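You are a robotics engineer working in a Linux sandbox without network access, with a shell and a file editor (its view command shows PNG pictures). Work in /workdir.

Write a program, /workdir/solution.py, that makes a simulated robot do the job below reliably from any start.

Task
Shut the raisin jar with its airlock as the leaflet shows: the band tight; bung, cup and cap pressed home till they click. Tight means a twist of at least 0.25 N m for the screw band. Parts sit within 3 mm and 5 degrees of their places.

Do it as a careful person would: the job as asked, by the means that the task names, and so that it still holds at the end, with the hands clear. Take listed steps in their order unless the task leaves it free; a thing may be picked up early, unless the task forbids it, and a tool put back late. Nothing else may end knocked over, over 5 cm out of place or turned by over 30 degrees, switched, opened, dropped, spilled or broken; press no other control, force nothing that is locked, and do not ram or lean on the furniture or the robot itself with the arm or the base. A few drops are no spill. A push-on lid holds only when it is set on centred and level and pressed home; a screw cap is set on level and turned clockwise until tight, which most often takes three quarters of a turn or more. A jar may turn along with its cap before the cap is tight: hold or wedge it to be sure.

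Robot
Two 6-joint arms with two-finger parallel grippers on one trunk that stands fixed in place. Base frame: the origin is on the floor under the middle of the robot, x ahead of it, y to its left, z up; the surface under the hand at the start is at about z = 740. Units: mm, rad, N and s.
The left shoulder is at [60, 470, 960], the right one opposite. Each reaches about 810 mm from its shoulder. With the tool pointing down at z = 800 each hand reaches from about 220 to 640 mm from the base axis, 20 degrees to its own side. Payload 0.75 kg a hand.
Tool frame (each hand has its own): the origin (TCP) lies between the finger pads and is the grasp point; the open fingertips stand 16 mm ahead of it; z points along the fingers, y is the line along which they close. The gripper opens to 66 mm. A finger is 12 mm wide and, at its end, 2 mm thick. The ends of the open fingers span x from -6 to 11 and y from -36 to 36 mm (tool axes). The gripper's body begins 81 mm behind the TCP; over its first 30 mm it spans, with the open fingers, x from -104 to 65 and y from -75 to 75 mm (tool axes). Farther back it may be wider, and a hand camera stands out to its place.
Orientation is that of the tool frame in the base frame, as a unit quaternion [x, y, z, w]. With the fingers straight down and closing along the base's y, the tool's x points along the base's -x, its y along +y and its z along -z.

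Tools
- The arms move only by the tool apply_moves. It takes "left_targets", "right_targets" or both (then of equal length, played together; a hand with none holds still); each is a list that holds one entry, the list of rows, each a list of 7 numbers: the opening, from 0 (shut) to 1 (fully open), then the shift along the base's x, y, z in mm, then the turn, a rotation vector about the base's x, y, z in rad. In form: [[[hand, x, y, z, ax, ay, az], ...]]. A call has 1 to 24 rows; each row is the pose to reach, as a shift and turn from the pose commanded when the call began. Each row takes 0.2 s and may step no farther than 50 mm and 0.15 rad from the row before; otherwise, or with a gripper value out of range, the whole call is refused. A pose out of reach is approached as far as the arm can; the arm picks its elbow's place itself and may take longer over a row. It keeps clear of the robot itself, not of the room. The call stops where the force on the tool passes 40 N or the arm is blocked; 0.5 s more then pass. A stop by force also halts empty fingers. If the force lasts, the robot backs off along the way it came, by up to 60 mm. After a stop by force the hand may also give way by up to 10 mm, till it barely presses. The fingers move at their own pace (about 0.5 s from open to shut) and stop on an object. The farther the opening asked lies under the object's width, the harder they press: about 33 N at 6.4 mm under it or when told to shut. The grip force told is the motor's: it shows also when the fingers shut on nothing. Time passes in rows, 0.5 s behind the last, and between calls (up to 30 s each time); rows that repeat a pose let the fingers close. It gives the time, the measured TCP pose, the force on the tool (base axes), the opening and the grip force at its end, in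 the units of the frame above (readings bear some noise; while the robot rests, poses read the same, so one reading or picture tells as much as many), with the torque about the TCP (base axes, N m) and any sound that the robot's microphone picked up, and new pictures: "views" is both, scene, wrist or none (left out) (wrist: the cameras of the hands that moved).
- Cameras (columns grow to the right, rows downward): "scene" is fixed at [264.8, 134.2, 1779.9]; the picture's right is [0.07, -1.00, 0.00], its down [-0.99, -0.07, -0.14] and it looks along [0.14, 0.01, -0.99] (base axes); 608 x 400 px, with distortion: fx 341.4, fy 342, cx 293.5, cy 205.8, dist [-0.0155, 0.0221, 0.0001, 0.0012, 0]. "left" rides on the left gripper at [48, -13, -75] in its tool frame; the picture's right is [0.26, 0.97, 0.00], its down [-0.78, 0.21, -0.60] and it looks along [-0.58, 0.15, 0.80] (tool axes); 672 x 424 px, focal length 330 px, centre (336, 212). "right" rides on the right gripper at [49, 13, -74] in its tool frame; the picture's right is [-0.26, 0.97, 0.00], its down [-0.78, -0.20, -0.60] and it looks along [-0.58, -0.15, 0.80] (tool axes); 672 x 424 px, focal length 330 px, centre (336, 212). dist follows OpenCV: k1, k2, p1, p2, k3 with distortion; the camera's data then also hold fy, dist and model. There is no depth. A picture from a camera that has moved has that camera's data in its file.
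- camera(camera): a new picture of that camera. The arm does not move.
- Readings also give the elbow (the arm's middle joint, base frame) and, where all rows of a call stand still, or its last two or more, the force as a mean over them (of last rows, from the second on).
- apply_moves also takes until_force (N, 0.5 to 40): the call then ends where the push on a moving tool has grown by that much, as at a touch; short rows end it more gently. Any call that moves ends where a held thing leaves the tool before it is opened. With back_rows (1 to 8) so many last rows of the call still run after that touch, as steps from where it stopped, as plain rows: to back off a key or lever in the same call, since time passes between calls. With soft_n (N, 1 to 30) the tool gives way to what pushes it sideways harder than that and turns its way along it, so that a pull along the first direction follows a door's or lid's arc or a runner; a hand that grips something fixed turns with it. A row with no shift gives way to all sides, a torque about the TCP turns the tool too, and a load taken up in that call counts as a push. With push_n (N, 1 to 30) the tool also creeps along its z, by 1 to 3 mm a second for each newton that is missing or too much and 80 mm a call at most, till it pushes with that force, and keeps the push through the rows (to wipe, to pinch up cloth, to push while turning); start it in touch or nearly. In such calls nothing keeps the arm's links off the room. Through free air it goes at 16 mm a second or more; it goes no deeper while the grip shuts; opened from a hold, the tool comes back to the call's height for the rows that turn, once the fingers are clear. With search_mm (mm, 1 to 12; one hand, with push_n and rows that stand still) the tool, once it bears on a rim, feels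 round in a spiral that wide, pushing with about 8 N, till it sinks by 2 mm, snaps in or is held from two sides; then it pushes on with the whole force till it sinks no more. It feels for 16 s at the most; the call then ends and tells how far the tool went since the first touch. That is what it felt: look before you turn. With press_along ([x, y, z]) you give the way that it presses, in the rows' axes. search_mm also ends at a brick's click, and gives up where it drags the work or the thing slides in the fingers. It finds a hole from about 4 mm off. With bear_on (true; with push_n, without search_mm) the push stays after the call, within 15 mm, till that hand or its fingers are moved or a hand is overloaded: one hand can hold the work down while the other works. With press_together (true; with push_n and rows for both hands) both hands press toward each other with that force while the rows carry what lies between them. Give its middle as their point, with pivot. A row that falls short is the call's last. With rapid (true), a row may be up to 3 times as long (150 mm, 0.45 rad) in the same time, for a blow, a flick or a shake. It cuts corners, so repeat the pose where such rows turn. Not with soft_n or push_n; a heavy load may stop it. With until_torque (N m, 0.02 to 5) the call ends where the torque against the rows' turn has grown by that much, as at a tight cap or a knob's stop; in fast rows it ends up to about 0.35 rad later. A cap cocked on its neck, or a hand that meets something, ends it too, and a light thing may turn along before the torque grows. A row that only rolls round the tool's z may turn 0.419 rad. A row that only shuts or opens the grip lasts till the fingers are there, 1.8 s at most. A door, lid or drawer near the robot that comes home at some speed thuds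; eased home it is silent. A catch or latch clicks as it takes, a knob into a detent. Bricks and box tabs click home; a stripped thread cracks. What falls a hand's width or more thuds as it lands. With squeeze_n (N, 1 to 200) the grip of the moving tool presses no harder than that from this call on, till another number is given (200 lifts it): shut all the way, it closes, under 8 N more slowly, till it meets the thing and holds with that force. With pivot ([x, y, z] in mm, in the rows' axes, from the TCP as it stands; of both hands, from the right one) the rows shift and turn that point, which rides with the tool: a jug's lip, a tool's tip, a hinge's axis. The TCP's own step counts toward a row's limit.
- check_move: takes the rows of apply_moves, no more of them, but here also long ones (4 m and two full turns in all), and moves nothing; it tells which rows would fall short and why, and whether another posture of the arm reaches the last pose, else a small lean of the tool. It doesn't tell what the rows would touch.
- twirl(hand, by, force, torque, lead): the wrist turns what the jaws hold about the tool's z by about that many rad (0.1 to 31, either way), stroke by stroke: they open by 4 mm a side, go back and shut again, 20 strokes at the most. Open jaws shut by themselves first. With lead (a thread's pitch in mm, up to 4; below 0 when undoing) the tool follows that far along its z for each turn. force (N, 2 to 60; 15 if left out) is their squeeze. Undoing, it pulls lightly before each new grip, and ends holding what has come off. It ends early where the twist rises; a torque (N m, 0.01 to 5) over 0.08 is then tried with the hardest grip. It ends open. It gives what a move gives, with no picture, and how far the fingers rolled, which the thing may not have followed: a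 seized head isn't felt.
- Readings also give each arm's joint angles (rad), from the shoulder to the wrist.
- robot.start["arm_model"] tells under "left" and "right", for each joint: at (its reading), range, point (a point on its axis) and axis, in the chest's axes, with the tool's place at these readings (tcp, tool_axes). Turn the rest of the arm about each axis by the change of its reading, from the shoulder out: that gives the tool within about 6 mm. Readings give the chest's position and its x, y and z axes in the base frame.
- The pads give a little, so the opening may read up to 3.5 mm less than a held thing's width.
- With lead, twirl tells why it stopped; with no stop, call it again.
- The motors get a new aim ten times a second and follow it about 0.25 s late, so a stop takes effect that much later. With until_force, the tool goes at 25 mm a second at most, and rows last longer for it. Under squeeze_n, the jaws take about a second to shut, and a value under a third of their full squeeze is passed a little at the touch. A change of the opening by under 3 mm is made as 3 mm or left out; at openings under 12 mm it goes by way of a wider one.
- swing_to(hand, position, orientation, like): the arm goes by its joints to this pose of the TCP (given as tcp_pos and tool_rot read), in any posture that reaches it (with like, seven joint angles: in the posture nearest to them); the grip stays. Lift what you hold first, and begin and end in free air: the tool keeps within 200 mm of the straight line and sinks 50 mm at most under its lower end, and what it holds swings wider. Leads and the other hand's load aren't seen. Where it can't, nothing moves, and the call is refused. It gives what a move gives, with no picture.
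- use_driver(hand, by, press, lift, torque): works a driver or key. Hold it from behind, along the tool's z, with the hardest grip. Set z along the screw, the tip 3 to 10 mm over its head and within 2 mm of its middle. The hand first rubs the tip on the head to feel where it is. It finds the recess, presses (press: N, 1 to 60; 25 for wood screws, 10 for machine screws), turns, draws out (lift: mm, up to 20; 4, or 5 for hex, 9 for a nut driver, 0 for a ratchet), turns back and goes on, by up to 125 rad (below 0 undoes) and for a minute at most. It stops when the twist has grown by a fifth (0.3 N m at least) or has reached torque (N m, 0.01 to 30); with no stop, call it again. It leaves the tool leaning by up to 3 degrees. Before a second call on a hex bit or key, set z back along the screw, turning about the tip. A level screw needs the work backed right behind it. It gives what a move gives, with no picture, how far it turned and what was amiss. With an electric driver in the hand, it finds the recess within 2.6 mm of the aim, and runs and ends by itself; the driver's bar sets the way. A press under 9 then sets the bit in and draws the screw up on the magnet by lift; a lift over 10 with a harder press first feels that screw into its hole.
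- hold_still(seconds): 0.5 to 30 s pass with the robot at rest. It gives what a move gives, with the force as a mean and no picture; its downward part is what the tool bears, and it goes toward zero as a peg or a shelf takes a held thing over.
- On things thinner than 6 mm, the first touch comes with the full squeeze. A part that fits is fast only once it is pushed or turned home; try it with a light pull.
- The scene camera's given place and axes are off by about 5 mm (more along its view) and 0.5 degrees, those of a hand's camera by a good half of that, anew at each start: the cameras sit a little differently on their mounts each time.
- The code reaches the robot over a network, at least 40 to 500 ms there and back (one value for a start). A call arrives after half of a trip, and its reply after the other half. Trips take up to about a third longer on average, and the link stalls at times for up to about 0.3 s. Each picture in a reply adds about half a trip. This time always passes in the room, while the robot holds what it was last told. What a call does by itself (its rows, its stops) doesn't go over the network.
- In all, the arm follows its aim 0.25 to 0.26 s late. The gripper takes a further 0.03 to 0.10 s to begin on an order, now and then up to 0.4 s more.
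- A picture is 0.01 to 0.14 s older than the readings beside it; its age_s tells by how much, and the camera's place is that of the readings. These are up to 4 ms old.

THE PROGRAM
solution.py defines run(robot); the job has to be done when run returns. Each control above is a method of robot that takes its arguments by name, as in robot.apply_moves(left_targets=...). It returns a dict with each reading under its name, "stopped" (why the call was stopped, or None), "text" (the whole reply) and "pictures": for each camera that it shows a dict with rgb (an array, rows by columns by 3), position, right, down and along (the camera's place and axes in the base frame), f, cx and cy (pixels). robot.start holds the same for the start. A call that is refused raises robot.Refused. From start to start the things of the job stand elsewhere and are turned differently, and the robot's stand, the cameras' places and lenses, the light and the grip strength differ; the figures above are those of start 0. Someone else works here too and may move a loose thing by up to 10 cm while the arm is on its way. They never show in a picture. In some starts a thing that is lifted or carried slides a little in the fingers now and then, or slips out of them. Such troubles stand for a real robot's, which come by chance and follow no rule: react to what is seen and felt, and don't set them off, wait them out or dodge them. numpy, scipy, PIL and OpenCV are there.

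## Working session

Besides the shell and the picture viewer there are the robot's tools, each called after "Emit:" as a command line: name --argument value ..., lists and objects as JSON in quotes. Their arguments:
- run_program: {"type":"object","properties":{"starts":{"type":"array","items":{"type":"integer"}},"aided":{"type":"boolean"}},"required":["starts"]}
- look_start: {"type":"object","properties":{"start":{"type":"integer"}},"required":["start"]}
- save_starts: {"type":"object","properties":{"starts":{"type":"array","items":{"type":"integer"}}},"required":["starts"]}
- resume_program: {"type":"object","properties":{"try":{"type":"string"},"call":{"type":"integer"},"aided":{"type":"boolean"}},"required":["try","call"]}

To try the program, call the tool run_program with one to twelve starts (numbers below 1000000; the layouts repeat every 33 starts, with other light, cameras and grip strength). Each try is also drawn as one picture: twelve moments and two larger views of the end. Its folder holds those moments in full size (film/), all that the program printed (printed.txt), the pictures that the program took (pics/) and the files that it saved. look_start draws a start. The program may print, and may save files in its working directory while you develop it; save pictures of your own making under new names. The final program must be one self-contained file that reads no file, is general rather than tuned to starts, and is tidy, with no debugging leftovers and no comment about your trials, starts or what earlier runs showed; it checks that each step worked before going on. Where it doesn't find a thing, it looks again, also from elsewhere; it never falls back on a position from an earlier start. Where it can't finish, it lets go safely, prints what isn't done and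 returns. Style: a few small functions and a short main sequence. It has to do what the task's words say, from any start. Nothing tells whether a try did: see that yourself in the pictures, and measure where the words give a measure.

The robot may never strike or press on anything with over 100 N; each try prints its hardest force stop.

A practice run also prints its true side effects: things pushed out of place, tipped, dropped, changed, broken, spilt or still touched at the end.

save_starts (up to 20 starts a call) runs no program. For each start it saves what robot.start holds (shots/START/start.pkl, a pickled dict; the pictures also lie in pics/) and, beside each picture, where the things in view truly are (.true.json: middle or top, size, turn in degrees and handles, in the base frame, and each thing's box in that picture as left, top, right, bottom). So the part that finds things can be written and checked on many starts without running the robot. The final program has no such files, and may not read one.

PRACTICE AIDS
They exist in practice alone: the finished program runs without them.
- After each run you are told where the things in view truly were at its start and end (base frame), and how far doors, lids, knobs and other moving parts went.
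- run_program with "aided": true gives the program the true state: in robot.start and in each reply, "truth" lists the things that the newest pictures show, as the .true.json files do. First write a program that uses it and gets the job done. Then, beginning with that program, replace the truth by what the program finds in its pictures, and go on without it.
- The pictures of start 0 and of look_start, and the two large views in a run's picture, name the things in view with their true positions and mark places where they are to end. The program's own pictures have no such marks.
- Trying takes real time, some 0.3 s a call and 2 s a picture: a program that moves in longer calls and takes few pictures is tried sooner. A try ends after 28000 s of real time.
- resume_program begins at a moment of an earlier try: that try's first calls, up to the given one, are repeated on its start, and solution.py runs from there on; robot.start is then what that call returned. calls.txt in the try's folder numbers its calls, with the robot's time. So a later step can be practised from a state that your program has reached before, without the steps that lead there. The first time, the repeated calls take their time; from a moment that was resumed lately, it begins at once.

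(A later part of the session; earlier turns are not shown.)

```bash
cd /workdir && cat src/j_*.py; cat harness.py; cat build.sh
```

```text
def blocked(bench, site):
    """The parts that could not be taken in their turn if the jar stood at this site."""
    return {name for i, name in enumerate(ENTER) if name not in bench.mounted and not any(grasps(bench.supposing(list(ENTER)[:i], jar=site), name))}


def jar_site(bench):
    """Where the jar should stand, for a hand to work on it from straight above and get at every part: (place, grasp, parts in the way)."""
    jar, parts = bench.things['jar'].pos, set(bench.loose()) - {'jar'}
    places = np.vstack([jar, table_grid((260, 620), (-320, 320), 20)])
    cost, in_way, near = .012 * np.linalg.norm(places - jar, axis=1) + 3., {}, np.min([distance(s, places) for s in SHOULDER], 0)
    cost += 100 * ((bench.room(places, PARTS) < 55) | (near > 530)) + .015 * abs(near - 480)
    for name in parts:
        at, radius = centre(name, bench.things[name]), PARTS[name].radius
        in_way[name] = (from_line(at, jar, places) < radius + 52) | (np.linalg.norm(places - at, axis=1) < radius + 66)
        lean = np.min([np.maximum(distance(s, places) - 540, distance(s, at) - 585) for s in SHOULDER], 0)
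        cost += in_way[name] * (100 if name == 'block' else 2.5) + (name != 'block') * np.clip(lean / 100, 0, 2) ** 2 / 2
        in_way[name][0] = False
    cost[0] = 0 if near[0] < 555 else 100
    holds, fixed, best = list(kinds(grasps(bench, 'jar'))), {n for n in parts - {'block'} if not any(grasps(bench, n))}, (100,)
    for i in np.argsort(cost)[:40]:
        if cost[i] >= best[0]:
            break
        grasp = hold_for(bench, 'jar', places[i], holds)
        lane = {name for name in parts if in_way[name][i]}
        if (grasp or i == 0) and not lane & fixed:
            stuck = blocked(bench, places[i]) - lane
            best = min(best, (cost[i] + 2.5 * len(stuck) + 15 * len(stuck & fixed), i, grasp, sorted(lane | stuck - fixed)))
    if len(best) == 1:
        raise Setback('the jar cannot be brought into reach')
    return places[best[1]], best[2] if best[1] else None, best[3]


def bring_jar(bench):
    """Move the jar and the parts round it, as far as need be."""
    site, grasp, in_way = jar_site(bench)
    if in_way:
        set_aside(bench, in_way[0], site)
    elif grasp:
        slide(bench, 'jar', grasp, site)
    else:
        bench.site = site


def see_held(hand, view, slack):
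    """The held part's pose. It can slide and turn between the fingers, by about `slack` mm or more."""
    name, held = hand.held
    bounds = [((s, .25 * s + .6, s), (.02 + .005 * s, .015 + .014 * s, .025)) for s in (1, 4, 9) if s >= slack]
    pose = fit_wider(view, Shape(PARTS[name].tubes), hand.world(held), bounds, max(.3, .8 * held.quality), hand.rot)
    if pose.quality < .13:
        raise Setback(f'the {name} has shifted in the fingers')
    hand.held, view.solids = (name, hand.local(pose)), [(PARTS[name].tubes, pose)]
    return pose


def see_both(bench, hand, jar, first=False):
    """The held part and the jar by it, from one picture."""
    view, bounds = hand.look(), ((8, 8, 6), .02) if 'seal' in bench.mounted else ((12, 12, 9), .03)
    pose, jar = see_held(hand, view, 4 if first else 1), fit(view, jar_shape(bench.mounted), jar, *(((15, 15, 6), .04) if first else bounds))
    if jar.quality < (.19 if first else .14):
        raise Setback('the jar is not where it was')
    return pose, jar


def beside(bench, hand, R):
    """Hold the part beside the jar's mouth, in line with its axis, and see where the jar stands."""
    name, top = hand.held[0], top_of(bench.mounted)
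    jar = hand.expect(bench.things['jar'].pos, top)
    for look, clear in enumerate((28, 14, 14)):
        held = hand.held[1]
        R = between(R @ held.axis, jar.axis) @ R
        asides = [-30 * unit(R[:, 2] * [1, 1, 0])] if name == 'cup' else [R[:, 1] * (aside * hand.mirror + held.pos[1]) for aside in (52, -52)]
        target = max(jar.pos + (top + clear) * jar.axis + asides, key=lambda target: min(.42, ik(hand.side, target - R @ held.pos, R)[2]))
        if look:
            hand.settle(target - R @ held.pos, R, 2, 1)
        else:
            carry(bench, hand, R, target)
        pose, jar = see_both(bench, hand, jar, not look)
        hand.learn(jar)
        if np.linalg.norm(np.cross(pose.axis, jar.axis)) < .022:
            break
    return jar, R


ENTER = dict(weight=92, seal=112, disc=115, band=112, bung=127, cup=132, bell=189, cap=200)
PLAY = dict(weight=12, seal=16, disc=12, band=9, bung=5, cup=6, bell=8, cap=4)


def insert(bench, hand, R):
    """Bring the held part over the jar, line it up by sight and lower it into its seat."""
    name, above = hand.held[0], top_of(bench.mounted) + 8
    for each in bench.hands:
        each.clicked = False
    jar, R = beside(bench, hand, R)
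    for attempt in range(12):
        aside = rz(2.4 * attempt)[:, 0] * .55 * max(0, attempt - 1) ** .5
        for look in range(4):
            R = between(R @ hand.held[1].axis, jar.axis) @ R
            hand.settle(jar.pos + above * jar.axis + aside - R @ hand.held[1].pos, R, .7, 3)
            pose, jar = see_both(bench, hand, jar)
            error = jar.pos + ENTER[name] * jar.axis + aside - pose.pos
            if np.linalg.norm(np.cross(error, jar.axis)) < 1:
                break
        hand.advance(error - jar.axis * (name != 'bell') * 7)
        if hand.clicked:
            return
        pose, jar = see_both(bench, hand, jar)
        if (pose.pos - jar.pos) @ jar.axis - ENTER[name] < PLAY[name]:
            return
        hand.shift(hand.up * 25)
    raise Setback(f'the {name} does not go in')


def press(hand, forces):
    """Push straight down, harder each time, till something snaps in."""
    (p, R), start, before = hand.aim, hand.pos, hand.clicked
    for force in forces:
        here = p + hand.up * ((hand.pos - start) @ hand.up)
        hand.follow([hand.pressing(here, R, -force * hand.up)], step=2.5)
        if hand.clicked and not before:
            break
    hand.follow([(p + hand.up * ((hand.pos - start) @ hand.up + 7), R)], step=5)


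def way_to_jar(bench, name):
    """A grasp by which a part can be taken and stood upright on the jar, and the tool's turn there; or None."""
    seat, posts = bench.things['jar'].pos + UP * (ENTER[name] + 15 * (name == 'weight')), bench.posts('jar')
    for grasp in kinds(grasps(bench, name)):
        if grasp.grip is not BY_STEM and (grasp.held.axis[0] > 0 if name == 'cup' else grasp.held.axis[2] < -.84):
            upright, far = between(grasp.rot @ grasp.held.axis, UP) @ grasp.rot, seat + 12 * rz(bearing(grasp.hand.side, seat))[:, 0]
            R = best_spin(grasp.hand, grasp.held, upright, far, grasp.grip.release, posts + [*(far - seat)[:2], 0, 0], 50)
            if R is not None:
                return grasp, R


def put_on(bench, hand, R):
    name = hand.held[0]
    insert(bench, hand, R)
    if name == 'band':
        press(hand, (10,))
    let_go(hand)
    bench.mounted.append(name)


def mount(bench, name):
    """Take a part from the table and put it in its place on the jar."""
    way = way_to_jar(bench, name)
    if not way:
        return set_aside(bench, name, bench.things['jar'].pos)
    pick(bench, name, way[0])
    put_on(bench, way[0].hand, way[1])


def look_down(bench, name, roll=0.):
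    """See the jar's topmost part from straight above, the fingers open: the part's pose and the tool's turn."""
    hand, part, top = bench.screwer, PARTS[name], top_of(bench.mounted)
    jar = hand.expect(bench.things['jar'].pos, top)
    R = between(UP, jar.axis) @ tool_rot(bearing(hand.side, jar.pos)) @ rz(roll)
    over, R = raised(hand.side, jar.pos + (top + 46) * jar.axis, R)
    hand.jaws(JAWS)
    if np.linalg.norm(hand.pos - over) > 60:
        travel(hand, over, R, bench.posts())
    hand.follow(sweep(hand.side, hand.aim, (over + UP * 15, R)))
    hand.settle(over, R, 3, 1)
    view, bounds = bench.look(hand), [((15, 15, 7), .06), ((12, 12, 5), .16)]
    if name in ('weight', 'cup', 'bell', 'cap'):
        jar, bounds = fit(view, jar_shape(bench.mounted), jar, (15, 15, 7), .04), [(2, .02), (5, .08)]
    pose = fit_wider(view, Shape(part.tubes), Pose(jar.pos + part.seat * jar.axis, jar.axis), bounds, .44 if name in ('seal', 'disc', 'cap') else .33)
    if pose.quality < .2 or not shows(view, name, pose):
        bench.doubt(name)
        raise Setback(f'the {name} is not to be seen on the jar')
    bench.things['jar'] = Pose(centre('jar', pose))
    return pose, R


def see_seated(bench, name):
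    """Make sure that a part which only has to lie in its place does so."""
    look_down(bench, name)
    return True


def reseat(bench, name, pose, R):
    """Lift a part that lies askew on the jar by its high side, and put it in again."""
    hand, grip = bench.screwer, GRIPS[name]
    pose, R = look_down(bench, name, max(np.linspace(-2.6, 2.6, 14), key=lambda roll: hand.mirror * (R @ rz(roll))[:, 1] @ (pose.axis - hand.up)))
    hand.jaws(grip.opening)
    take(bench, name, Grasp(hand, grip, R, None), pose, R, 20 * hand.up)
    bench.mounted.remove(name)
    put_on(bench, hand, R)


def true_up(bench, name):
    """Centre the seal or the disc by shutting the fingers round it and the jar's neck, which is as wide, from two sides."""
    hand = bench.screwer
    pose, R = look_down(bench, name)
    for _ in range(2):
        reach_for(bench, hand, name, Grip(110 - PARTS[name].seat, point=(0, 0, 14)), pose, R, 26 * hand.up)
        for roll in (0, 1.57):
            hand.follow([(hand.aim[0], R @ rz(roll))])
            hand.jaws(0, squeeze_n=12)
            hand.jaws(JAWS)
        hand.shift(hand.up * 45)
        pose, R = look_down(bench, name)
        if np.linalg.norm(np.cross(pose.axis, hand.up)) < .045:
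            return True
    reseat(bench, name, pose, R)


def stroke(hand):
    """Turn the gripped band clockwise, pressing the jar on the table: how far it went, and whether it is tight."""
    (p, R), start = hand.aim, hand.pos
    p1, R1 = hand.pressing(p, R, -21 * hand.up)
    hand.follow([(p1, R1)], step=3)
    for turned in np.arange(1, 10) * .6:
        hand.follow([(p1 - hand.up * .6 * turned, R1 @ rz(turned))])
        sunk, twist = (start - hand.pos) @ hand.up, hand.twist
        if twist > .42 or sunk > 10:
            break
    hand.follow([(p + hand.up * (7 - sunk), R @ rz(turned - .03))], step=5)
    return turned, twist > .42 and sunk < 13


def screw(bench, name):
    """Turn the band till it is tight, and still is when gripped anew."""
    hand = bench.screwer
    for attempt in range(14):
        band, R = look_down(bench, name, -2.7 + .1 * (attempt % 3))
        hand.learn(Pose(band.pos - 109 * band.axis, band.axis))
        reach_for(bench, hand, name, GRIPS[name]._replace(height=12), band, between(-R[:, 2], hand.up) @ R, 24 * hand.up)
        shut_on(hand, name, GRIPS[name])
        turned, tight = stroke(hand)
        hand.jaws(JAWS)
        hand.shift(hand.up * 55)
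        if tight and turned < 1:
            return True
    raise Setback('the band does not get tight')


def press_home(bench, name):
    """Press the topmost part down with the fingertips till it clicks."""
    hand, top = bench.screwer, PARTS[name].tubes[-1][3]
    pose, R = look_down(bench, name)
    hand.jaws(dict(bung=14, cup=16, cap=18)[name], squeeze_n=200)
    reach_for(bench, hand, name, Grip(top + 4, point=(2.6, 0, 16)), pose, R, 6 * hand.up)
    lower(hand, 14)
    press(hand, (8, 13, 18) if bench.clicked else (8, 13, 18, 22, 26, 29, 32))
    hand.shift(hand.up * 40)
    if not bench.clicked:
        raise Setback(f'the {name} does not click')
    return True


def look_around(bench, name):
    """Look for a thing with the hands' cameras, from two places each."""
    for hand in bench.hands:
        for x, heading in ((300, .5), (470, 1.4)):
            travel(hand, np.array([x, -230. * hand.mirror, 1010]), tool_rot(heading * hand.mirror), bench.posts())
            hand.jaws(JAWS)
            bench.notice(bench.look(hand), name, bench.things[name].quality)
        bench.park()


def found(bench, name):
    if bench.things[name].quality < .25 or len(bench.misses[name]) > 1:
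        look_around(bench, name)
    return bench.things[name].quality > .17


def clear_away(bench):
    """Put back what a setback has left in a hand, and take the hands out of the way."""
    for hand in bench.hands:
        if hand.held and not holds(hand, hand.grasp.grip):
            name, held = hand.held
            hand.held, bench.things[name] = None, Pose(centre(name, hand.world(held)))
            if name != 'jar' and np.linalg.norm(bench.things[name].pos - bench.things['jar'].pos) < 35:
                bench.mounted.append(name)
        elif hand.held and hand.held[0] in ('jar', 'block'):
            lower(hand, 50)
            let_go(hand)
        elif hand.held:
            put_down(bench, hand, hand.grasp.rot, bench.things[hand.held[0]].pos)
        if not hand.opening:
            hand.jaws(hand.width + 10)
    bench.park()
    return True


def get_ready(bench):
    for hand in bench.hands:
        for roll in (0, .4, -.4):
            hand.swing(hand.rest[0], hand.rest[1] @ rz(roll))
            if hand.calibrate():
                break
    return True


FINISH = dict(weight=see_seated, seal=true_up, disc=true_up, band=screw, bung=press_home, cup=press_home, bell=see_seated, cap=press_home)


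def work_on(bench, name):
    """Look at the table and do the next thing that this part needs. True when it is on the jar and fast."""
    clear_away(bench)
    bench.survey()
    if not found(bench, 'jar'):
        raise Setback('the jar is not to be found')
    if name in bench.mounted:
        return FINISH[name](bench, name)
    if 'band' not in bench.mounted and (bench.site is None or np.linalg.norm(bench.site - bench.things['jar'].pos) > 30):
        bring_jar(bench)
    elif found(bench, name):
        mount(bench, name)
    else:
        bench.mounted.append(name)
        raise Setback(f'the {name} is not on the table')


def persist(step, bench, *names):
    """Repeat a step till it is done, or has gone wrong too often."""
    setbacks = 0
    for _ in range(24):
        try:
            if step(bench, *names):
                return True
        except (Setback, bench.robot.Refused) as why:
            print(why)
            setbacks += 1
            if setbacks > 7:
                break
    return False


def run(robot):
    bench, undone = Bench(robot), list(FINISH)
    persist(get_ready, bench)
    while undone and persist(work_on, bench, undone[0]):
        undone.pop(0)
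    persist(clear_away, bench)
    if undone:
        print('Not done:', ', '.join(undone))
"""dev only: records every call, replays a record, logs the solution's functions"""
import pickle, os, sys, time, traceback, numpy as np, cv2
from vis import NAME
np.set_printoptions(precision=1, suppress=True, linewidth=220)
class Done(BaseException): pass
def pack(r):
    r = dict(r); r['pictures'] = {k: dict(p, rgb=cv2.imencode('.png', p['rgb'], [cv2.IMWRITE_PNG_COMPRESSION, 1])[1]) for k, p in (r.get('pictures') or {}).items()}; return r
def unpack(r):
    r = dict(r); r['pictures'] = {k: dict(p, rgb=cv2.imdecode(p['rgb'], 1)) for k, p in r['pictures'].items()}; return r
def load(path):
    out = []
    with open(path, 'rb') as f:
        while True:
            try: out.append(pickle.load(f))
            except Exception: return out
class Proxy:
    def __init__(s, robot, tape=None, upto=0, strict=True):
        s.robot, s.n, s.tape, s.upto, s.T, s.strict = robot, 0, tape, upto, {}, strict
        s.Refused = robot.Refused if robot else type('Refused', (Exception,), {})
        s.start = unpack(tape[0][2]) if tape else robot.start
        s.resumed = robot and not tape and 'left' not in (s.start.get('pictures') or {})
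        if s.resumed:
            pics = {k: robot.camera(camera=k) for k in ('left', 'right', 'scene')}; s.start = robot.hold_still(seconds=.5)
            s.start['pictures'] = {k: r['pictures'][k] for k, r in pics.items()}; s.start['truth'] = [t for r in pics.values() for t in r.get('truth') or []]
        s.fits = open('fits.pkl' if robot else '/workdir/tmp/fits.pkl', 'wb')
        s.rec = open('tape.pkl', 'wb') if robot else None; s.out = open('out.txt', 'w') if robot else open('/workdir/tmp/out.txt', 'w'); s.keep('start', {}, s.start)
    def keep(s, name, k, r):
        if s.rec: pickle.dump((name, k, pack(r)), s.rec); s.rec.flush()
        for t in r.get('truth') or []: s.T[t['name']] = t
    def say(s, *a): print(f'[{s.n}]', *a, file=s.out, flush=True)
    def tr(s, n):
        t = s.T.get(NAME[n]); return f"<{n} {t['centre'][0]:.0f},{t['centre'][1]:.0f} z{t['foot_top_z'][0]:.0f}-{t['foot_top_z'][1]:.0f} yaw{t['yaw']:.0f} tilt{t['tilt']}>" if t else ''
    def __getattr__(s, name):
        def call(**k):
            s.n += 1
            if s.tape and s.n <= s.upto:
                if s.n >= len(s.tape): raise Done
                n0, k0, r = s.tape[s.n]; r = unpack(r)
                if n0 != name or k0.keys() != k.keys(): s.say('DIVERGED', n0, name); raise Done
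                for key in k:
                    if 'targets' in key and (np.shape(k0[key]) != np.shape(k[key]) or abs(np.array(k0[key]) - k[key]).max() > .3): s.say('differs')
            elif s.robot is None: raise Done
            else: r = getattr(s.robot, name)(**k)
            s.keep(name, k, r); return r
        return call
def watch(G, P):
    say = P.say; G['VIEWS'] = []
    def wrap(owner, name, after=None, before=None):
        f = owner[name] if isinstance(owner, dict) else getattr(owner, name)
        def g(*a, **k):
            if before: before(*a, **k)
            r = f(*a, **k)
            if after: after(r, *a, **k)
            return r
        owner.__setitem__(name, g) if isinstance(owner, dict) else setattr(owner, name, g)
    def named(shape):
        for n, p in G['PARTS'].items():
            if p.tubes and list(shape.tubes) == list(p.tubes): return n
        return 'jar'
    def fitted(r, view, shape, guess, reach, *a, **k):
        n = named(shape); top = 118 * (n == 'jar'); at = lambda p: p.pos + top * p.axis
        say(f'  fit {n} r{np.max(reach)}', at(r), 'd', at(r) - at(guess), 'ax', np.degrees(r.axis[:2]) if r.axis[2] > .9 else r.axis.round(2).tolist(), f'q{r.quality:.2f}', P.tr(n))
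        new = G.get('LAST') is not view; G['LAST'] = view; png = lambda im: cv2.imencode('.png', im, [cv2.IMWRITE_PNG_COMPRESSION, 1])[1]
        pickle.dump(dict(call=P.n, name=n, who=sys._getframe(2 + (sys._getframe(2).f_code.co_name == 'fit_wider')).f_code.co_name, first=sys._getframe(2).f_locals.get('first'), caller=sys._getframe(3).f_code.co_name, shape=tuple(shape), guess=tuple(guess), args=(reach, *a), pose=tuple(r), solids=[(t, tuple(p)) for t, p in view.solids], truth=P.T.get(NAME[n]),
                         view=new and dict(rgb=png(view.rgb), open=png(view.open), eye=view.eye, axes=view.axes, f=view.f, mid=view.mid)), P.fits); P.fits.flush()
    def played(r, arm, poses, **how):
        extra = {k: v for k, v in r.items() if not k.startswith(('left', 'right', 'chest')) and k not in ('time_s', 'text', 'stopped', 'truth', 'pictures', 'stops so far')}
        who = sys._getframe(2).f_code.co_name; who2 = sys._getframe(3).f_code.co_name
        if how or r['stopped'] or extra or who2 in ('press', 'screw', 'stroke'):
            say(f"  {who}/{who2} t{r['time_s']}", arm.pos, 'aim', arm.aim[0], 'F', r[arm.side + '_force'], 'T', r[arm.side + '_torque'], f"w{arm.width} q5 {r[arm.side + '_joint angles'][-1]:.2f}", how or '', (r['stopped'] or '')[:90], extra or '')
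    def settled(r, arm, p, R, *a, **k): say("  settle err", arm.pos - p, f"{np.degrees(np.linalg.norm(G['rotvec'](arm.rot @ R.T))):.1f}deg")
    def surveyed(r, b, *a):
        say('survey', ' '.join(f"{n}:{p.quality:.2f}" + (f"({np.linalg.norm(G['centre'](n, p)[:2] - P.T[NAME[n]]['centre'][:2]):.0f})" if NAME[n] in P.T else '') for n, p in b.things.items() if n not in b.mounted), *[P.tr(n) for n in ['jar'] + b.mounted[-2:]])
    wrap(G, 'fit', fitted); wrap(G['Arm'], 'play', played); wrap(G['Arm'], 'settle', settled); wrap(G['Bench'], 'survey', surveyed)
    wrap(G['Hand'], 'calibrate', lambda r, h: say('calibrate', h.side, r, h.askew))
    wrap(G, 'pick', None, lambda b, n, g: say('PICK', n, g.grip.height, g.hand.side, 'q', np.round(G['ik'](g.hand.side, G['grip_at'](g.hand, g.grip, b.things[n], g.rot), g.rot), 2).tolist(), f'tilt {np.degrees(np.arccos(-g.rot[2, 2])):.0f} yz {np.degrees(g.rot[2, 1]):.0f} skew {np.degrees(g.rot[:, 1] @ b.things[n].axis):.0f}'))
    wrap(G, 'jar_site', lambda r, b: say('site', b.things['jar'].pos, '->', r[0], r[1] and r[1].hand.side, r[2]))
    def both(r, b, h, j, *a):
        if a: return
        pose, jar = r; n = h.held[0]; d = G['between'](jar.axis, G['UP']) @ (pose.pos + (G['PARTS'][n].tubes[-1][3] / 2) * pose.axis - jar.pos); t, tj = P.T.get(NAME[n]), P.T.get(NAME['jar'])
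        e = np.array(t['centre']) - tj['centre'] + [0, 0, 59] if t and tj else d * np.nan
        say(f'  BOTH {n} rel', d, 'true', e, 'err', G['rz'](-G['bearing'](h.side, h.pos)) @ (d - e), f"tilt {np.degrees(np.linalg.norm(np.cross(pose.axis, jar.axis))):.1f}/{t and t['tilt']} q {pose.quality:.2f} {jar.quality:.2f} z {h.pos[2]:.1f}")
    wrap(G, 'see_both', both)
    wrap(G['Arm'], 'advance', lambda r, h, by, *a: say(f'  ADV {sys._getframe(2).f_code.co_name} by', by, f'left {r:.1f}', 'at', h.pos))
    wrap(G, 'pick', lambda r, b, n, g: say('  held', g.hand.held[1].pos, np.degrees(g.hand.held[1].axis), g.hand.width))
    for f in ('insert', 'beside', 'screw', 'set_aside', 'press', 'let_go', 'stroke', 'true_up', 'press_home', 'see_seated', 'look_around', 'reseat'):
        if f in G: wrap(G, f, lambda r, *a, f=f, **k: f in ('press', 'screw', 'stroke') and say(f, '->', a[0].clicked if f == 'press' else r), lambda *a, f=f, **k: say(f.upper(), *[x for x in a if isinstance(x, str)]))
    def preload(r, b, robot):
        jar = np.array(P.T[NAME['jar']]['centre']); on = [n for n in ('weight', 'seal', 'disc', 'band', 'bung', 'cup', 'bell', 'cap') if NAME[n] not in P.T or P.T[NAME[n]]['centre'][2] > 825]
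        b.mounted = on; b.things['jar'] = G['Pose'](np.r_[jar[:2], 740])
        for n in on[:len(on) - int(os.path.exists('/workdir/tmp/back') and open('/workdir/tmp/back').read())]: del G['FINISH'][n]
        say('PRELOAD', on)
    if P.resumed or 'left_joint angles' in P.start and P.start['time_s'] > 20: wrap(G['Bench'], '__init__', preload)
    def shown(r, v, n, pose):
        ri, ro, _, top = G['PARTS'][n].tubes[-1]; px = v.project(pose.pos + G['circle']((ri + ro) / 2, top) @ G['between'](G['UP'], pose.axis).T); o = v.at(v.open, px) > 0
        say(f'  shows {n} {r}', np.median(v.at(v.tints, px)[o], 0).round(2).tolist(), f"like{G['likeness'](v.at(v.tints, px), G['PARTS'][n].colour, .6, 1.7)[o].mean():.2f}")
    wrap(G, 'shows', shown)
    def looked(r, b, n, *a): say(f'  DOWN {n} tilt {np.degrees(np.linalg.norm(np.cross(r[0].axis, b.screwer.up))):.1f} q{r[0].quality:.2f} z{r[0].pos[2] - b.screwer.floor:.1f}', P.tr(n), P.tr('jar'))
    if 'look_down' in G: wrap(G, 'look_down', looked)
    wrap(G['Hand'], 'look', lambda r, h, *a, **k: sys._getframe(2).f_code.co_name == 'true_up' and say('  SHUT', P.tr(sys._getframe(2).f_locals['name']), P.tr('jar')))
    G['FINISH'].update({n: G[f.__name__] for n, f in G['FINISH'].items()})
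    init = G['Setback'].__init__
    G['Setback'].__init__ = lambda s, why: (say('SETBACK', why), Exception.__init__(s, why))[1]
def drive(G, main, robot, resume=None):
    P = Proxy(robot, load(f'/workdir/runs/{resume[0]}/tape.pkl'), resume[1]) if resume else Proxy(robot)
    watch(G, P)
    try: main(P)
    except Done: pass
    except Exception: P.say(traceback.format_exc()); print(traceback.format_exc()[-600:])
    P.say('END', *[P.tr(n) for n in NAME]); return P
#!/bin/bash
# build.sh final | dev | resume RUN CALL
cd /workdir; cat src/[a-z]_*.py > tmp/clean.py; cp tmp/clean.py solution.py
[ "$1" = final ] && exit
[ -f src/zz.py ] && cat src/zz.py >> solution.py
R=None; [ "$1" = resume ] && R="('$2', $3)"
cat >> solution.py <<F


import sys; sys.path.insert(0, '/workdir')
import harness
_run = run
def run(robot): harness.drive(globals(), _run, robot, $R)
F
```

```bash
cd /workdir && cat lg.sh; W=210 ./lg.sh 030_start43 "PICK cup" "PICK|SETBACK|fit jar|fit cup|BOTH|survey|held|BESIDE|LET_GO|ADV" | head -70
```

```text
#!/bin/bash
# lg.sh RUN [from-pattern] [egrep] : compact log
sed 's/{.until_force.: [0-9]*}//; s/stopped in row \([0-9]*\) ([a-z]* hand): \(.\{0,30\}\).*;/STOP\1 \2;/; s/stopped in row \([0-9]*\) ([a-z]* hand): \(.\{0,25\}\)[^{]*/STOP\1 \2/; s/  */ /g' /workdir/runs/$1/out.txt | awk "/${2:-.}/{f=1} f" | grep -E "${3:-PICK|BOTH|SETBACK|press -|stroke -|DOWN|SHUT|Trace|Error|END|site|SET_}" | cut -c1-${W:-170}
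[393] PICK cup 48 right q [0.39, 0.88, 1.39, 0.21, 0.98, 1.74] tilt 12 yz -9 skew 0
[397] fit cup r15 [ 461.7 -237.9 754.9] d [ 1.4 -27.2 0.9] ax [-0.09, -0.99, 0.1] q0.10 <cup 461,-295 z740-772 yaw-77 tilt90>
[397] fit cup r15 [ 452.2 -239.4 756.4] d [ 2.2 -28.6 2.8] ax [0.13, -0.99, 0.11] q0.13 <cup 461,-295 z740-772 yaw-77 tilt90>
[397] fit cup r15 [ 447.2 -241.8 753.8] d [ 7.3 -28.8 0.3] ax [0.23, -0.97, 0.11] q0.20 <cup 461,-295 z740-772 yaw-77 tilt90>
[397] fit cup r15 [ 450.8 -340.3 764.8] d [ 0.3 -26.6 0.1] ax [0.08, 0.99, -0.1] q0.12 <cup 461,-295 z740-772 yaw-77 tilt90>
[397] fit cup r15 [ 469.4 -340.8 762.3] d [ 8.5 -27.2 -2.7] ax [-0.21, 0.97, -0.1] q0.27 <cup 461,-295 z740-772 yaw-77 tilt90>
[397] fit cup r15 [ 470.4 -340.7 762.1] d [ -0.5 -29.2 -3. ] ax [-0.23, 0.97, -0.1] q0.32 <cup 461,-295 z740-772 yaw-77 tilt90>
[400] fit cup r4 [ 469.4 -338.6 758.6] d [-1. 2.1 -3.5] ax [-0.23, 0.97, -0.09] q0.46 <cup 461,-295 z740-772 yaw-77 tilt90>
[402] fit cup r4 [ 469.2 -338.4 758.1] d [-0.2 0.2 -0.5] ax [-0.23, 0.97, -0.08] q0.39 <cup 461,-295 z740-772 yaw-77 tilt90>
[406] ADV reach_for by [ -4.3 -0.1 -25.6] left 0.0 at [ 459.2 -294.6 763.1]
[407] fit cup r1.5 [ 469.6 -335.8 757.8] d [ 0.4 2.6 -0.3] ax [-0.23, 0.97, -0.08] q0.35 <cup 461,-295 z740-772 yaw-77 tilt90>
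[408] held [-42.8 0. 3.6] [56.9 -0. 6.7] 30.4
[408] BESIDE
[416] fit cup r4.0 [ 385.1 -209.6 916.4] d [ 0.1 -1.8 -0.6] ax [-3.5 6.5] q0.40 <cup 396,-220 z930-1009 yaw-112 tilt7>
[416] fit jar r15 [ 371.5 -191.1 852.9] d [-16.1 -8.5 -8.5] ax [-3.4 6.1] q0.17 <jar 391,-190 z740-858 yaw6 tilt0>
[416] SETBACK the jar is not where it was
[429] ADV lower by [ 1.5 -5.3 -49.7] left 27.5 at [ 455.8 -267.2 761.6]
[429] LET_GO
[434] survey jar:0.81(11) cup:2.00(33) bell:0.94(12) cap:0.89(14) block:0.84(13) <jar 391,-190 z740-858 yaw6 tilt0> <band 391,-190 z846-867 yaw95 tilt0> <bung 391,-191 z867-886 yaw50 tilt0>
[434] PICK cup 48 right q [0.38, 0.89, 1.41, 0.38, 0.95, 1.63] tilt 18 yz -9 skew -0
[438] fit cup r15 [ 454.9 -212.9 755. ] d [ -2.5 -26.2 1. ] ax [-0.09, -0.99, 0.1] q0.13 <cup 457,-270 z737-775 yaw-175 tilt90>
[438] fit cup r15 [ 448.8 -215.5 750.9] d [ 1.8 -28.7 -2.7] ax [0.1, -0.99, 0.1] q0.27 <cup 457,-270 z737-775 yaw-175 tilt90>
[438] fit cup r15 [ 436.7 -189.1 753.6] d [-0.3 -0.1 0.1] ax [0.31, -0.95, 0.11] q0.16 <cup 457,-270 z737-775 yaw-175 tilt90>
[438] fit cup r15 [ 449.4 -314. 762.6] d [ 1.8 -24.3 -2. ] ax [0.07, 0.99, -0.1] q0.13 <cup 457,-270 z737-775 yaw-175 tilt90>
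[438] fit cup r15 [ 458.3 -316.4 758.5] d [ 0.3 -26.8 -6.5] ax [-0.1, 0.99, -0.09] q0.39 <cup 457,-270 z737-775 yaw-175 tilt90>
[438] fit cup r15 [ 473.1 -310.1 768.5] d [ 5. -22.5 3.4] ax [-0.27, 0.96, -0.12] q0.16 <cup 457,-270 z737-775 yaw-175 tilt90>
[441] fit cup r4 [ 456.8 -313.2 755.8] d [-1.5 3.2 -2.7] ax [-0.1, 0.99, -0.08] q0.46 <cup 457,-270 z737-775 yaw-175 tilt90>
[444] fit cup r4 [ 457.1 -313.1 755.7] d [ 0.3 0.1 -0.1] ax [-0.1, 0.99, -0.08] q0.47 <cup 457,-270 z737-775 yaw-175 tilt90>
[448] ADV reach_for by [ -4.8 4.7 -26.2] left 0.0 at [ 453.4 -269.1 758.8]
[449] fit cup r1.5 [ 457.9 -310.2 755.6] d [ 0.8 2.9 -0.1] ax [-0.11, 0.99, -0.08] q0.44 <cup 457,-270 z737-775 yaw-175 tilt90>
[450] held [-41.3 0. -4.8] [55.3 -0. 15.1] 30.4
[450] BESIDE
[458] fit cup r4.0 [ 386.4 -204.9 917.8] d [-0.2 1.7 1.9] ax [-3.3 4.9] q0.48 <cup 398,-218 z929-1009 yaw-112 tilt7>
[458] fit jar r15 [ 370.4 -190.2 854. ] d [-17.2 -7.6 -7.4] ax [-3.7 5.1] q0.17 <jar 391,-190 z740-858 yaw6 tilt0>
[458] SETBACK the jar is not where it was
[472] ADV lower by [ 1.7 -5.3 -49.7] left 17.9 at [ 453.5 -250.5 756.7]
[472] LET_GO
[477] survey jar:0.78(10) cup:2.00(31) bell:0.92(12) cap:0.89(14) block:0.84(13) <jar 391,-190 z740-858 yaw6 tilt0> <band 391,-190 z846-867 yaw95 tilt0> <bung 391,-191 z867-886 yaw50 tilt0>
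[477] PICK cup 48 right q [0.4, 1.04, 1.13, 0.38, 1.27, 1.48] tilt 26 yz -16 skew 15
[482] fit cup r15 [ 458.6 -168.3 755.5] d [0.8 0.4 1.4] ax [-0.1, -0.99, 0.1] q0.15 <cup 458,-249 z737-774 yaw-176 tilt90>
[482] fit cup r15 [ 447.7 -171.9 746. ] d [ 0.3 -3.1 -7.7] ax [0.09, -0.99, 0.11] q0.28 <cup 458,-249 z737-774 yaw-176 tilt90>
[482] fit cup r15 [ 411.9 -178.9 756.8] d [-25.4 -8. 3.3] ax [0.32, -0.94, 0.1] q0.18 <cup 458,-249 z737-774 yaw-176 tilt90>
[482] fit cup r15 [ 453.3 -295.9 761.8] d [ 5.9 -24.2 -2.8] ax [0.03, 0.99, -0.1] q0.13 <cup 458,-249 z737-774 yaw-176 tilt90>
[482] fit cup r15 [ 459.2 -297.8 759.1] d [ 1.5 -26.1 -5.8] ax [-0.09, 0.99, -0.1] q0.44 <cup 458,-249 z737-774 yaw-176 tilt90>
[482] fit cup r15 [ 441.6 -274.7 763.2] d [-26.2 -5.2 -1.9] ax [-0.3, 0.95, -0.11] q0.16 <cup 458,-249 z737-774 yaw-176 tilt90>
[484] fit cup r4 [ 458.8 -295.5 756.6] d [-0.4 2.3 -2.5] ax [-0.09, 0.99, -0.1] q0.48 <cup 458,-249 z737-774 yaw-176 tilt90>
[488] ADV reach_for by [-10.1 4.6 -26.5] left 0.0 at [ 458.3 -250.8 763.5]
[489] fit cup r1.5 [ 459. -292.4 756.6] d [0.2 3.1 0.1] ax [-0.1, 0.99, -0.1] q0.42 <cup 458,-249 z737-774 yaw-176 tilt90>
[490] held [-43. 0. 0.1] [55.2 0. 15.5] 31.4
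[490] BESIDE
[498] fit cup r4.0 [ 385.4 -208.9 917.9] d [-0.6 -1.7 -0.5] ax [-2.8 7.7] q0.42 <cup 398,-222 z928-1009 yaw-122 tilt8>
[498] fit jar r15 [ 368.6 -189.1 856.9] d [-22. -6.5 -4.5] ax [-2.8 5.2] q0.17 <jar 391,-190 z740-858 yaw6 tilt0>
[498] SETBACK the jar is not where it was
[509] ADV lower by [ 2. -5.2 -49.7] left 38.5 at [ 447.1 -229.1 780.9]
[509] LET_GO
[514] survey jar:0.82(10) cup:0.52(43) bell:0.94(12) cap:0.88(14) block:0.84(13) <jar 391,-190 z740-858 yaw6 tilt0> <band 391,-190 z846-867 yaw95 tilt0> <bung 390,-191 z867-886 yaw50 tilt0>
[514] SETBACK the cup cannot be reached
[515] survey jar:0.81(10) cup:0.52(43) bell:0.93(12) cap:0.88(11) block:0.85(13) <jar 391,-190 z740-858 yaw6 tilt0> <band 391,-190 z846-867 yaw95 tilt0> <bung 390,-191 z867-886 yaw50 tilt0>
[515] SETBACK the cup cannot be reached
[516] survey jar:0.81(10) cup:0.52(43) bell:0.94(12) cap:0.89(14) block:0.85(13) <jar 391,-190 z740-858 yaw6 tilt0> <band 391,-190 z846-867 yaw95 tilt0> <bung 390,-191 z867-886 yaw50 tilt0>
[516] SETBACK the cup cannot be reached
[517] survey jar:0.81(10) cup:0.52(43) bell:0.93(12) cap:0.90(14) block:0.83(13) <jar 391,-190 z740-858 yaw6 tilt0> <band 391,-190 z846-867 yaw95 tilt0> <bung 390,-191 z867-886 yaw50 tilt0>
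[517] SETBACK the cup cannot be reached
[518] survey jar:0.81(10) cup:0.52(43) bell:0.94(12) cap:0.88(14) block:0.85(13) <jar 391,-190 z740-858 yaw6 tilt0> <band 391,-190 z846-867 yaw95 tilt0> <bung 390,-191 z867-886 yaw50 tilt0>
[518] SETBACK the cup cannot be reached
```

```bash
cd /workdir && W=210 ./lg.sh 030_start65 "PICK cup" "PICK|SETBACK|fit jar|BOTH|survey|held|BESIDE|LET_GO" | head -50
```

```text
[468] PICK cup 48 left q [-0.34, 0.98, 1.17, -0.0, 0.99, 0.28] tilt 0 yz 0 skew 0
[484] held [-48.1 0. 8.3] [57.3 -0. 0.8] 31.3
[484] BESIDE
[491] fit jar r15 [421.2 162.5 860.3] d [ 3.9 16.8 3.7] ax [3.4 1.8] q0.39 <jar 411,152 z740-858 yaw-53 tilt0>
[493] fit jar r8 [422.3 162. 859.9] d [ 1.1 -0.5 -0.3] ax [3.5 2.1] q0.37 <jar 411,152 z740-858 yaw-53 tilt0>
[493] BOTH cup rel [ -1.1 -0.2 190.4] true [ -1. -1. 189.] err [-0.6 0.6 1.4] tilt 0.3/0 q 0.40 0.37 z 940.5
[495] fit jar r8 [422.2 161.8 860.1] d [-0.1 -0.2 0.1] ax [3.4 2.3] q0.39 <jar 411,152 z740-858 yaw-53 tilt0>
[495] BOTH cup rel [ 0.6 0.2 192.2] true [ 1. -1. 191.] err [-1. 0.7 1.2] tilt 0.4/0 q 0.43 0.39 z 942.3
[502] fit jar r8 [424. 162.4 859.1] d [ 1.8 0.5 -0.9] ax [3.3 2.4] q0.34 <jar 411,152 z740-858 yaw-53 tilt0>
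[502] BOTH cup rel [ -0. 0.5 171.4] true [ 0. 0. 170.] err [-0.4 0.4 1.4] tilt 0.9/1 q 0.39 0.34 z 920.4
[502] LET_GO
[510] survey jar:0.46(8) bell:0.79(13) cap:0.78(9) block:0.66(11) <jar 411,152 z740-858 yaw-53 tilt0> <bung 411,152 z867-886 yaw129 tilt0> <cup 411,152 z872-948 yaw116 tilt0>
[515] fit jar r15 [405.9 149.1 861.4] d [-7.6 2. 1.5] ax [2.4 1.9] q0.35 <jar 411,152 z740-858 yaw-53 tilt0>
[533] survey jar:0.47(8) bell:0.79(13) cap:0.78(9) block:0.65(11) <jar 411,152 z740-858 yaw-53 tilt0> <bung 411,152 z867-886 yaw129 tilt0> <cup 411,152 z871-947 yaw113 tilt0>
[533] PICK bell 24 left q [-1.06, 1.26, 0.68, 0.01, 0.65, -0.02] tilt 32 yz 0 skew 0
[546] held [16.5 0. 32.2] [-30.3 0. -48.7] 18.7
[546] BESIDE
[550] fit jar r15 [413.3 147.1 860.6] d [-0.3 0. 0.6] ax [3.5 1.9] q0.11 <jar 411,152 z740-858 yaw-53 tilt0>
[550] SETBACK the jar is not where it was
[557] LET_GO
[563] survey jar:0.46(8) bell:0.78(12) cap:0.77(9) block:0.66(11) <jar 411,152 z740-858 yaw-53 tilt0> <bung 411,152 z867-886 yaw129 tilt0> <cup 411,152 z871-947 yaw113 tilt0>
[563] PICK bell 24 left q [-1.06, 1.31, 0.56, 0.01, 0.71, -0.02] tilt 32 yz 0 skew 0
[575] held [16.9 0. 32.9] [-29.9 0. -48.9] 18.7
[575] BESIDE
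[579] fit jar r15 [413.4 149.7 858.9] d [-0.2 2.6 -1.1] ax [3.5 1.8] q0.13 <jar 411,152 z740-858 yaw-53 tilt0>
[579] SETBACK the jar is not where it was
[586] LET_GO
[592] survey jar:0.47(8) bell:0.78(13) cap:0.78(9) block:0.66(11) <jar 411,152 z740-858 yaw-53 tilt0> <bung 411,152 z867-886 yaw129 tilt0> <cup 411,152 z871-947 yaw113 tilt0>
[592] PICK bell 24 left q [-1.06, 1.39, 0.41, 0.01, 0.79, -0.02] tilt 32 yz 0 skew 0
[610] held [16.4 0. 33.8] [-29.3 0. -49.2] 18.7
[610] BESIDE
[614] fit jar r15 [414. 146.9 860.2] d [ 0.5 -0.2 0.2] ax [3.5 1.9] q0.10 <jar 411,152 z740-858 yaw-53 tilt0>
[614] SETBACK the jar is not where it was
[622] LET_GO
[628] survey jar:0.47(8) bell:0.64(13) cap:0.77(9) block:0.66(11) <jar 411,152 z740-858 yaw-53 tilt0> <bung 411,152 z867-886 yaw129 tilt0> <cup 411,152 z871-947 yaw113 tilt0>
[628] PICK bell 24 right q [0.74, 0.87, 1.33, 0.0, 0.93, -0.83] tilt 0 yz 0 skew 0
[639] held [ 1. 0. 38.5] [ 0.5 0. -57.3] 19.1
[653] LET_GO
[659] survey jar:0.47(8) bell:0.71(11) cap:0.78(9) block:0.66(11) <jar 411,152 z740-858 yaw-53 tilt0> <bung 411,152 z867-886 yaw129 tilt0> <cup 411,152 z871-947 yaw113 tilt0>
[659] PICK bell 24 left q [-1.03, 1.17, 0.76, -0.0, 1.22, 0.01] tilt 0 yz 0 skew 0
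[675] held [ 2.2 0. 38. ] [ -0.5 -0. -57.3] 18.7
[675] BESIDE
[679] fit jar r15 [402.3 150.7 858. ] d [-11.3 3.7 -1.9] ax [2.3 1.9] q0.41 <jar 411,152 z740-858 yaw-53 tilt0>
[681] fit jar r8 [406.7 149.7 858.9] d [ 4.4 -1.1 0.8] ax [2.1 2.2] q0.38 <jar 411,152 z740-858 yaw-53 tilt0>
[681] BOTH bell rel [ -2.9 0.8 228.8] true [ -3. 2. 230.] err [ 0.9 -0.8 -1.2] tilt 0.4/2 q 0.49 0.38 z 991.0
[683] fit jar r8 [406.9 149.3 858.6] d [ 0.2 -0.3 -0.2] ax [1.9 2.3] q0.35 <jar 411,152 z740-858 yaw-53 tilt0>
[683] BOTH bell rel [ 1.2 0.4 229.2] true [ 1. 1. 231.] err [ 0.6 -0.3 -1.8] tilt 0.6/2 q 0.57 0.35 z 990.9
[685] fit jar r8 [406.4 149.2 859. ] d [-0.6 -0.1 0.3] ax [2.1 2.3] q0.36 <jar 411,152 z740-858 yaw-53 tilt0>
[685] BOTH bell rel [ 0.6 -0.2 229.8] true [ 0. 1. 232.] err [ 1.2 -0.5 -2.2] tilt 0.1/2 q 0.51 0.36 z 991.9
[691] fit jar r8 [407.7 150.7 859. ] d [ 1.3 1.5 -0. ] ax [1.6 2.5] q0.39 <jar 411,152 z740-858 yaw-53 tilt0>
```

```bash
cd /workdir && cat replay.py; python replay.py 030_start43:416,498 030_start65:550,614 4 260
```

```text
"""replay.py RUN:a,b,c ... [cols size] : draws the recorded fits into tmp/s.png"""
import sys
from lib import *
rest=[a for a in sys.argv[1:] if ':' not in a]; cols=int(rest[0]) if rest else 3; size=int(rest[1]) if len(rest)>1 else 130; ims=[]
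if os.path.exists('tmp/s.png'): os.remove('tmp/s.png')
for a in sys.argv[1:]:
    if ':' in a:
        run,calls=a.split(':'); A=fits(run)
        for c in map(int,calls.split(',')):
            fs=[f for f in A if f.call==c]; fs=[max((f for f in fs if f.name==n),key=lambda f:f.pose.quality) for n in dict.fromkeys(f.name for f in fs)]
            im=crop(fs[0].v(),[outline(f.v(),f.shape,f.pose)[0] for f in fs],size,2,'',1); im=cv2.resize(im,(400,400),interpolation=cv2.INTER_AREA)
            cv2.putText(im,f"{run[-7:]} {c} "+' '.join(f'{f.name}:{f.pose.quality:.2f}' for f in fs),(3,14),0,.45,(255,255,0)); ims.append(im)
grid(ims,'tmp/s.png',cols); print('ok')
ok
```

```bash
cd /workdir && cat pic.py; python pic.py 030_start43:416,498 030_start65:550,614; ls tmp/*.png
```

```text
"""pic.py RUN:call,call ... [cols scale] -> tmp/s.png"""
import sys,harness,cv2,numpy as np
from vis import grid
ims=[]; rest=[a for a in sys.argv[1:] if ':' not in a]; cols=int(rest[0]) if rest else 2; sc=float(rest[1]) if len(rest)>1 else .8
for a in sys.argv[1:]:
    if ':' in a:
        run,c=a.split(':'); T=harness.load(f'runs/{run}/tape.pkl')
        for i in map(int,c.split(',')):
            while not T[i][2]['pictures']: i+=1
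            k,p=next(iter(harness.unpack(T[i][2])['pictures'].items())); im=cv2.resize(p['rgb'] if k=='scene' else p['rgb'][::-1,::-1],(int(672*sc),int(424*sc)),interpolation=cv2.INTER_AREA); cv2.putText(im,f'{run} {i}',(3,14),0,.5,(255,255,0)); ims.append(im)
grid(ims,'tmp/s.png',cols); print('ok')
ok
tmp/a.png
tmp/b.png
tmp/s.png
tmp/s1.png
tmp/s2.png
tmp/sheet0.png
tmp/sheet1.png
tmp/sheet2.png
```

View /workdir/tmp/s.png

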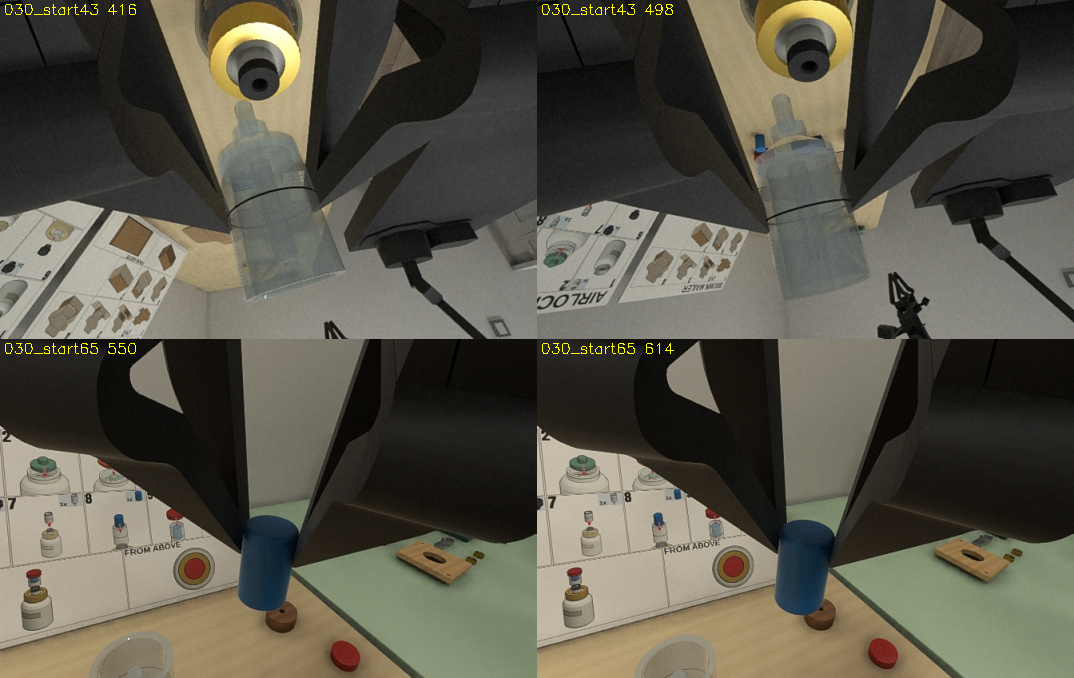

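```bash
cd /workdir && python replay.py 030_start43:416,458,498 030_start65:491 4 200
```

```text
ok
```

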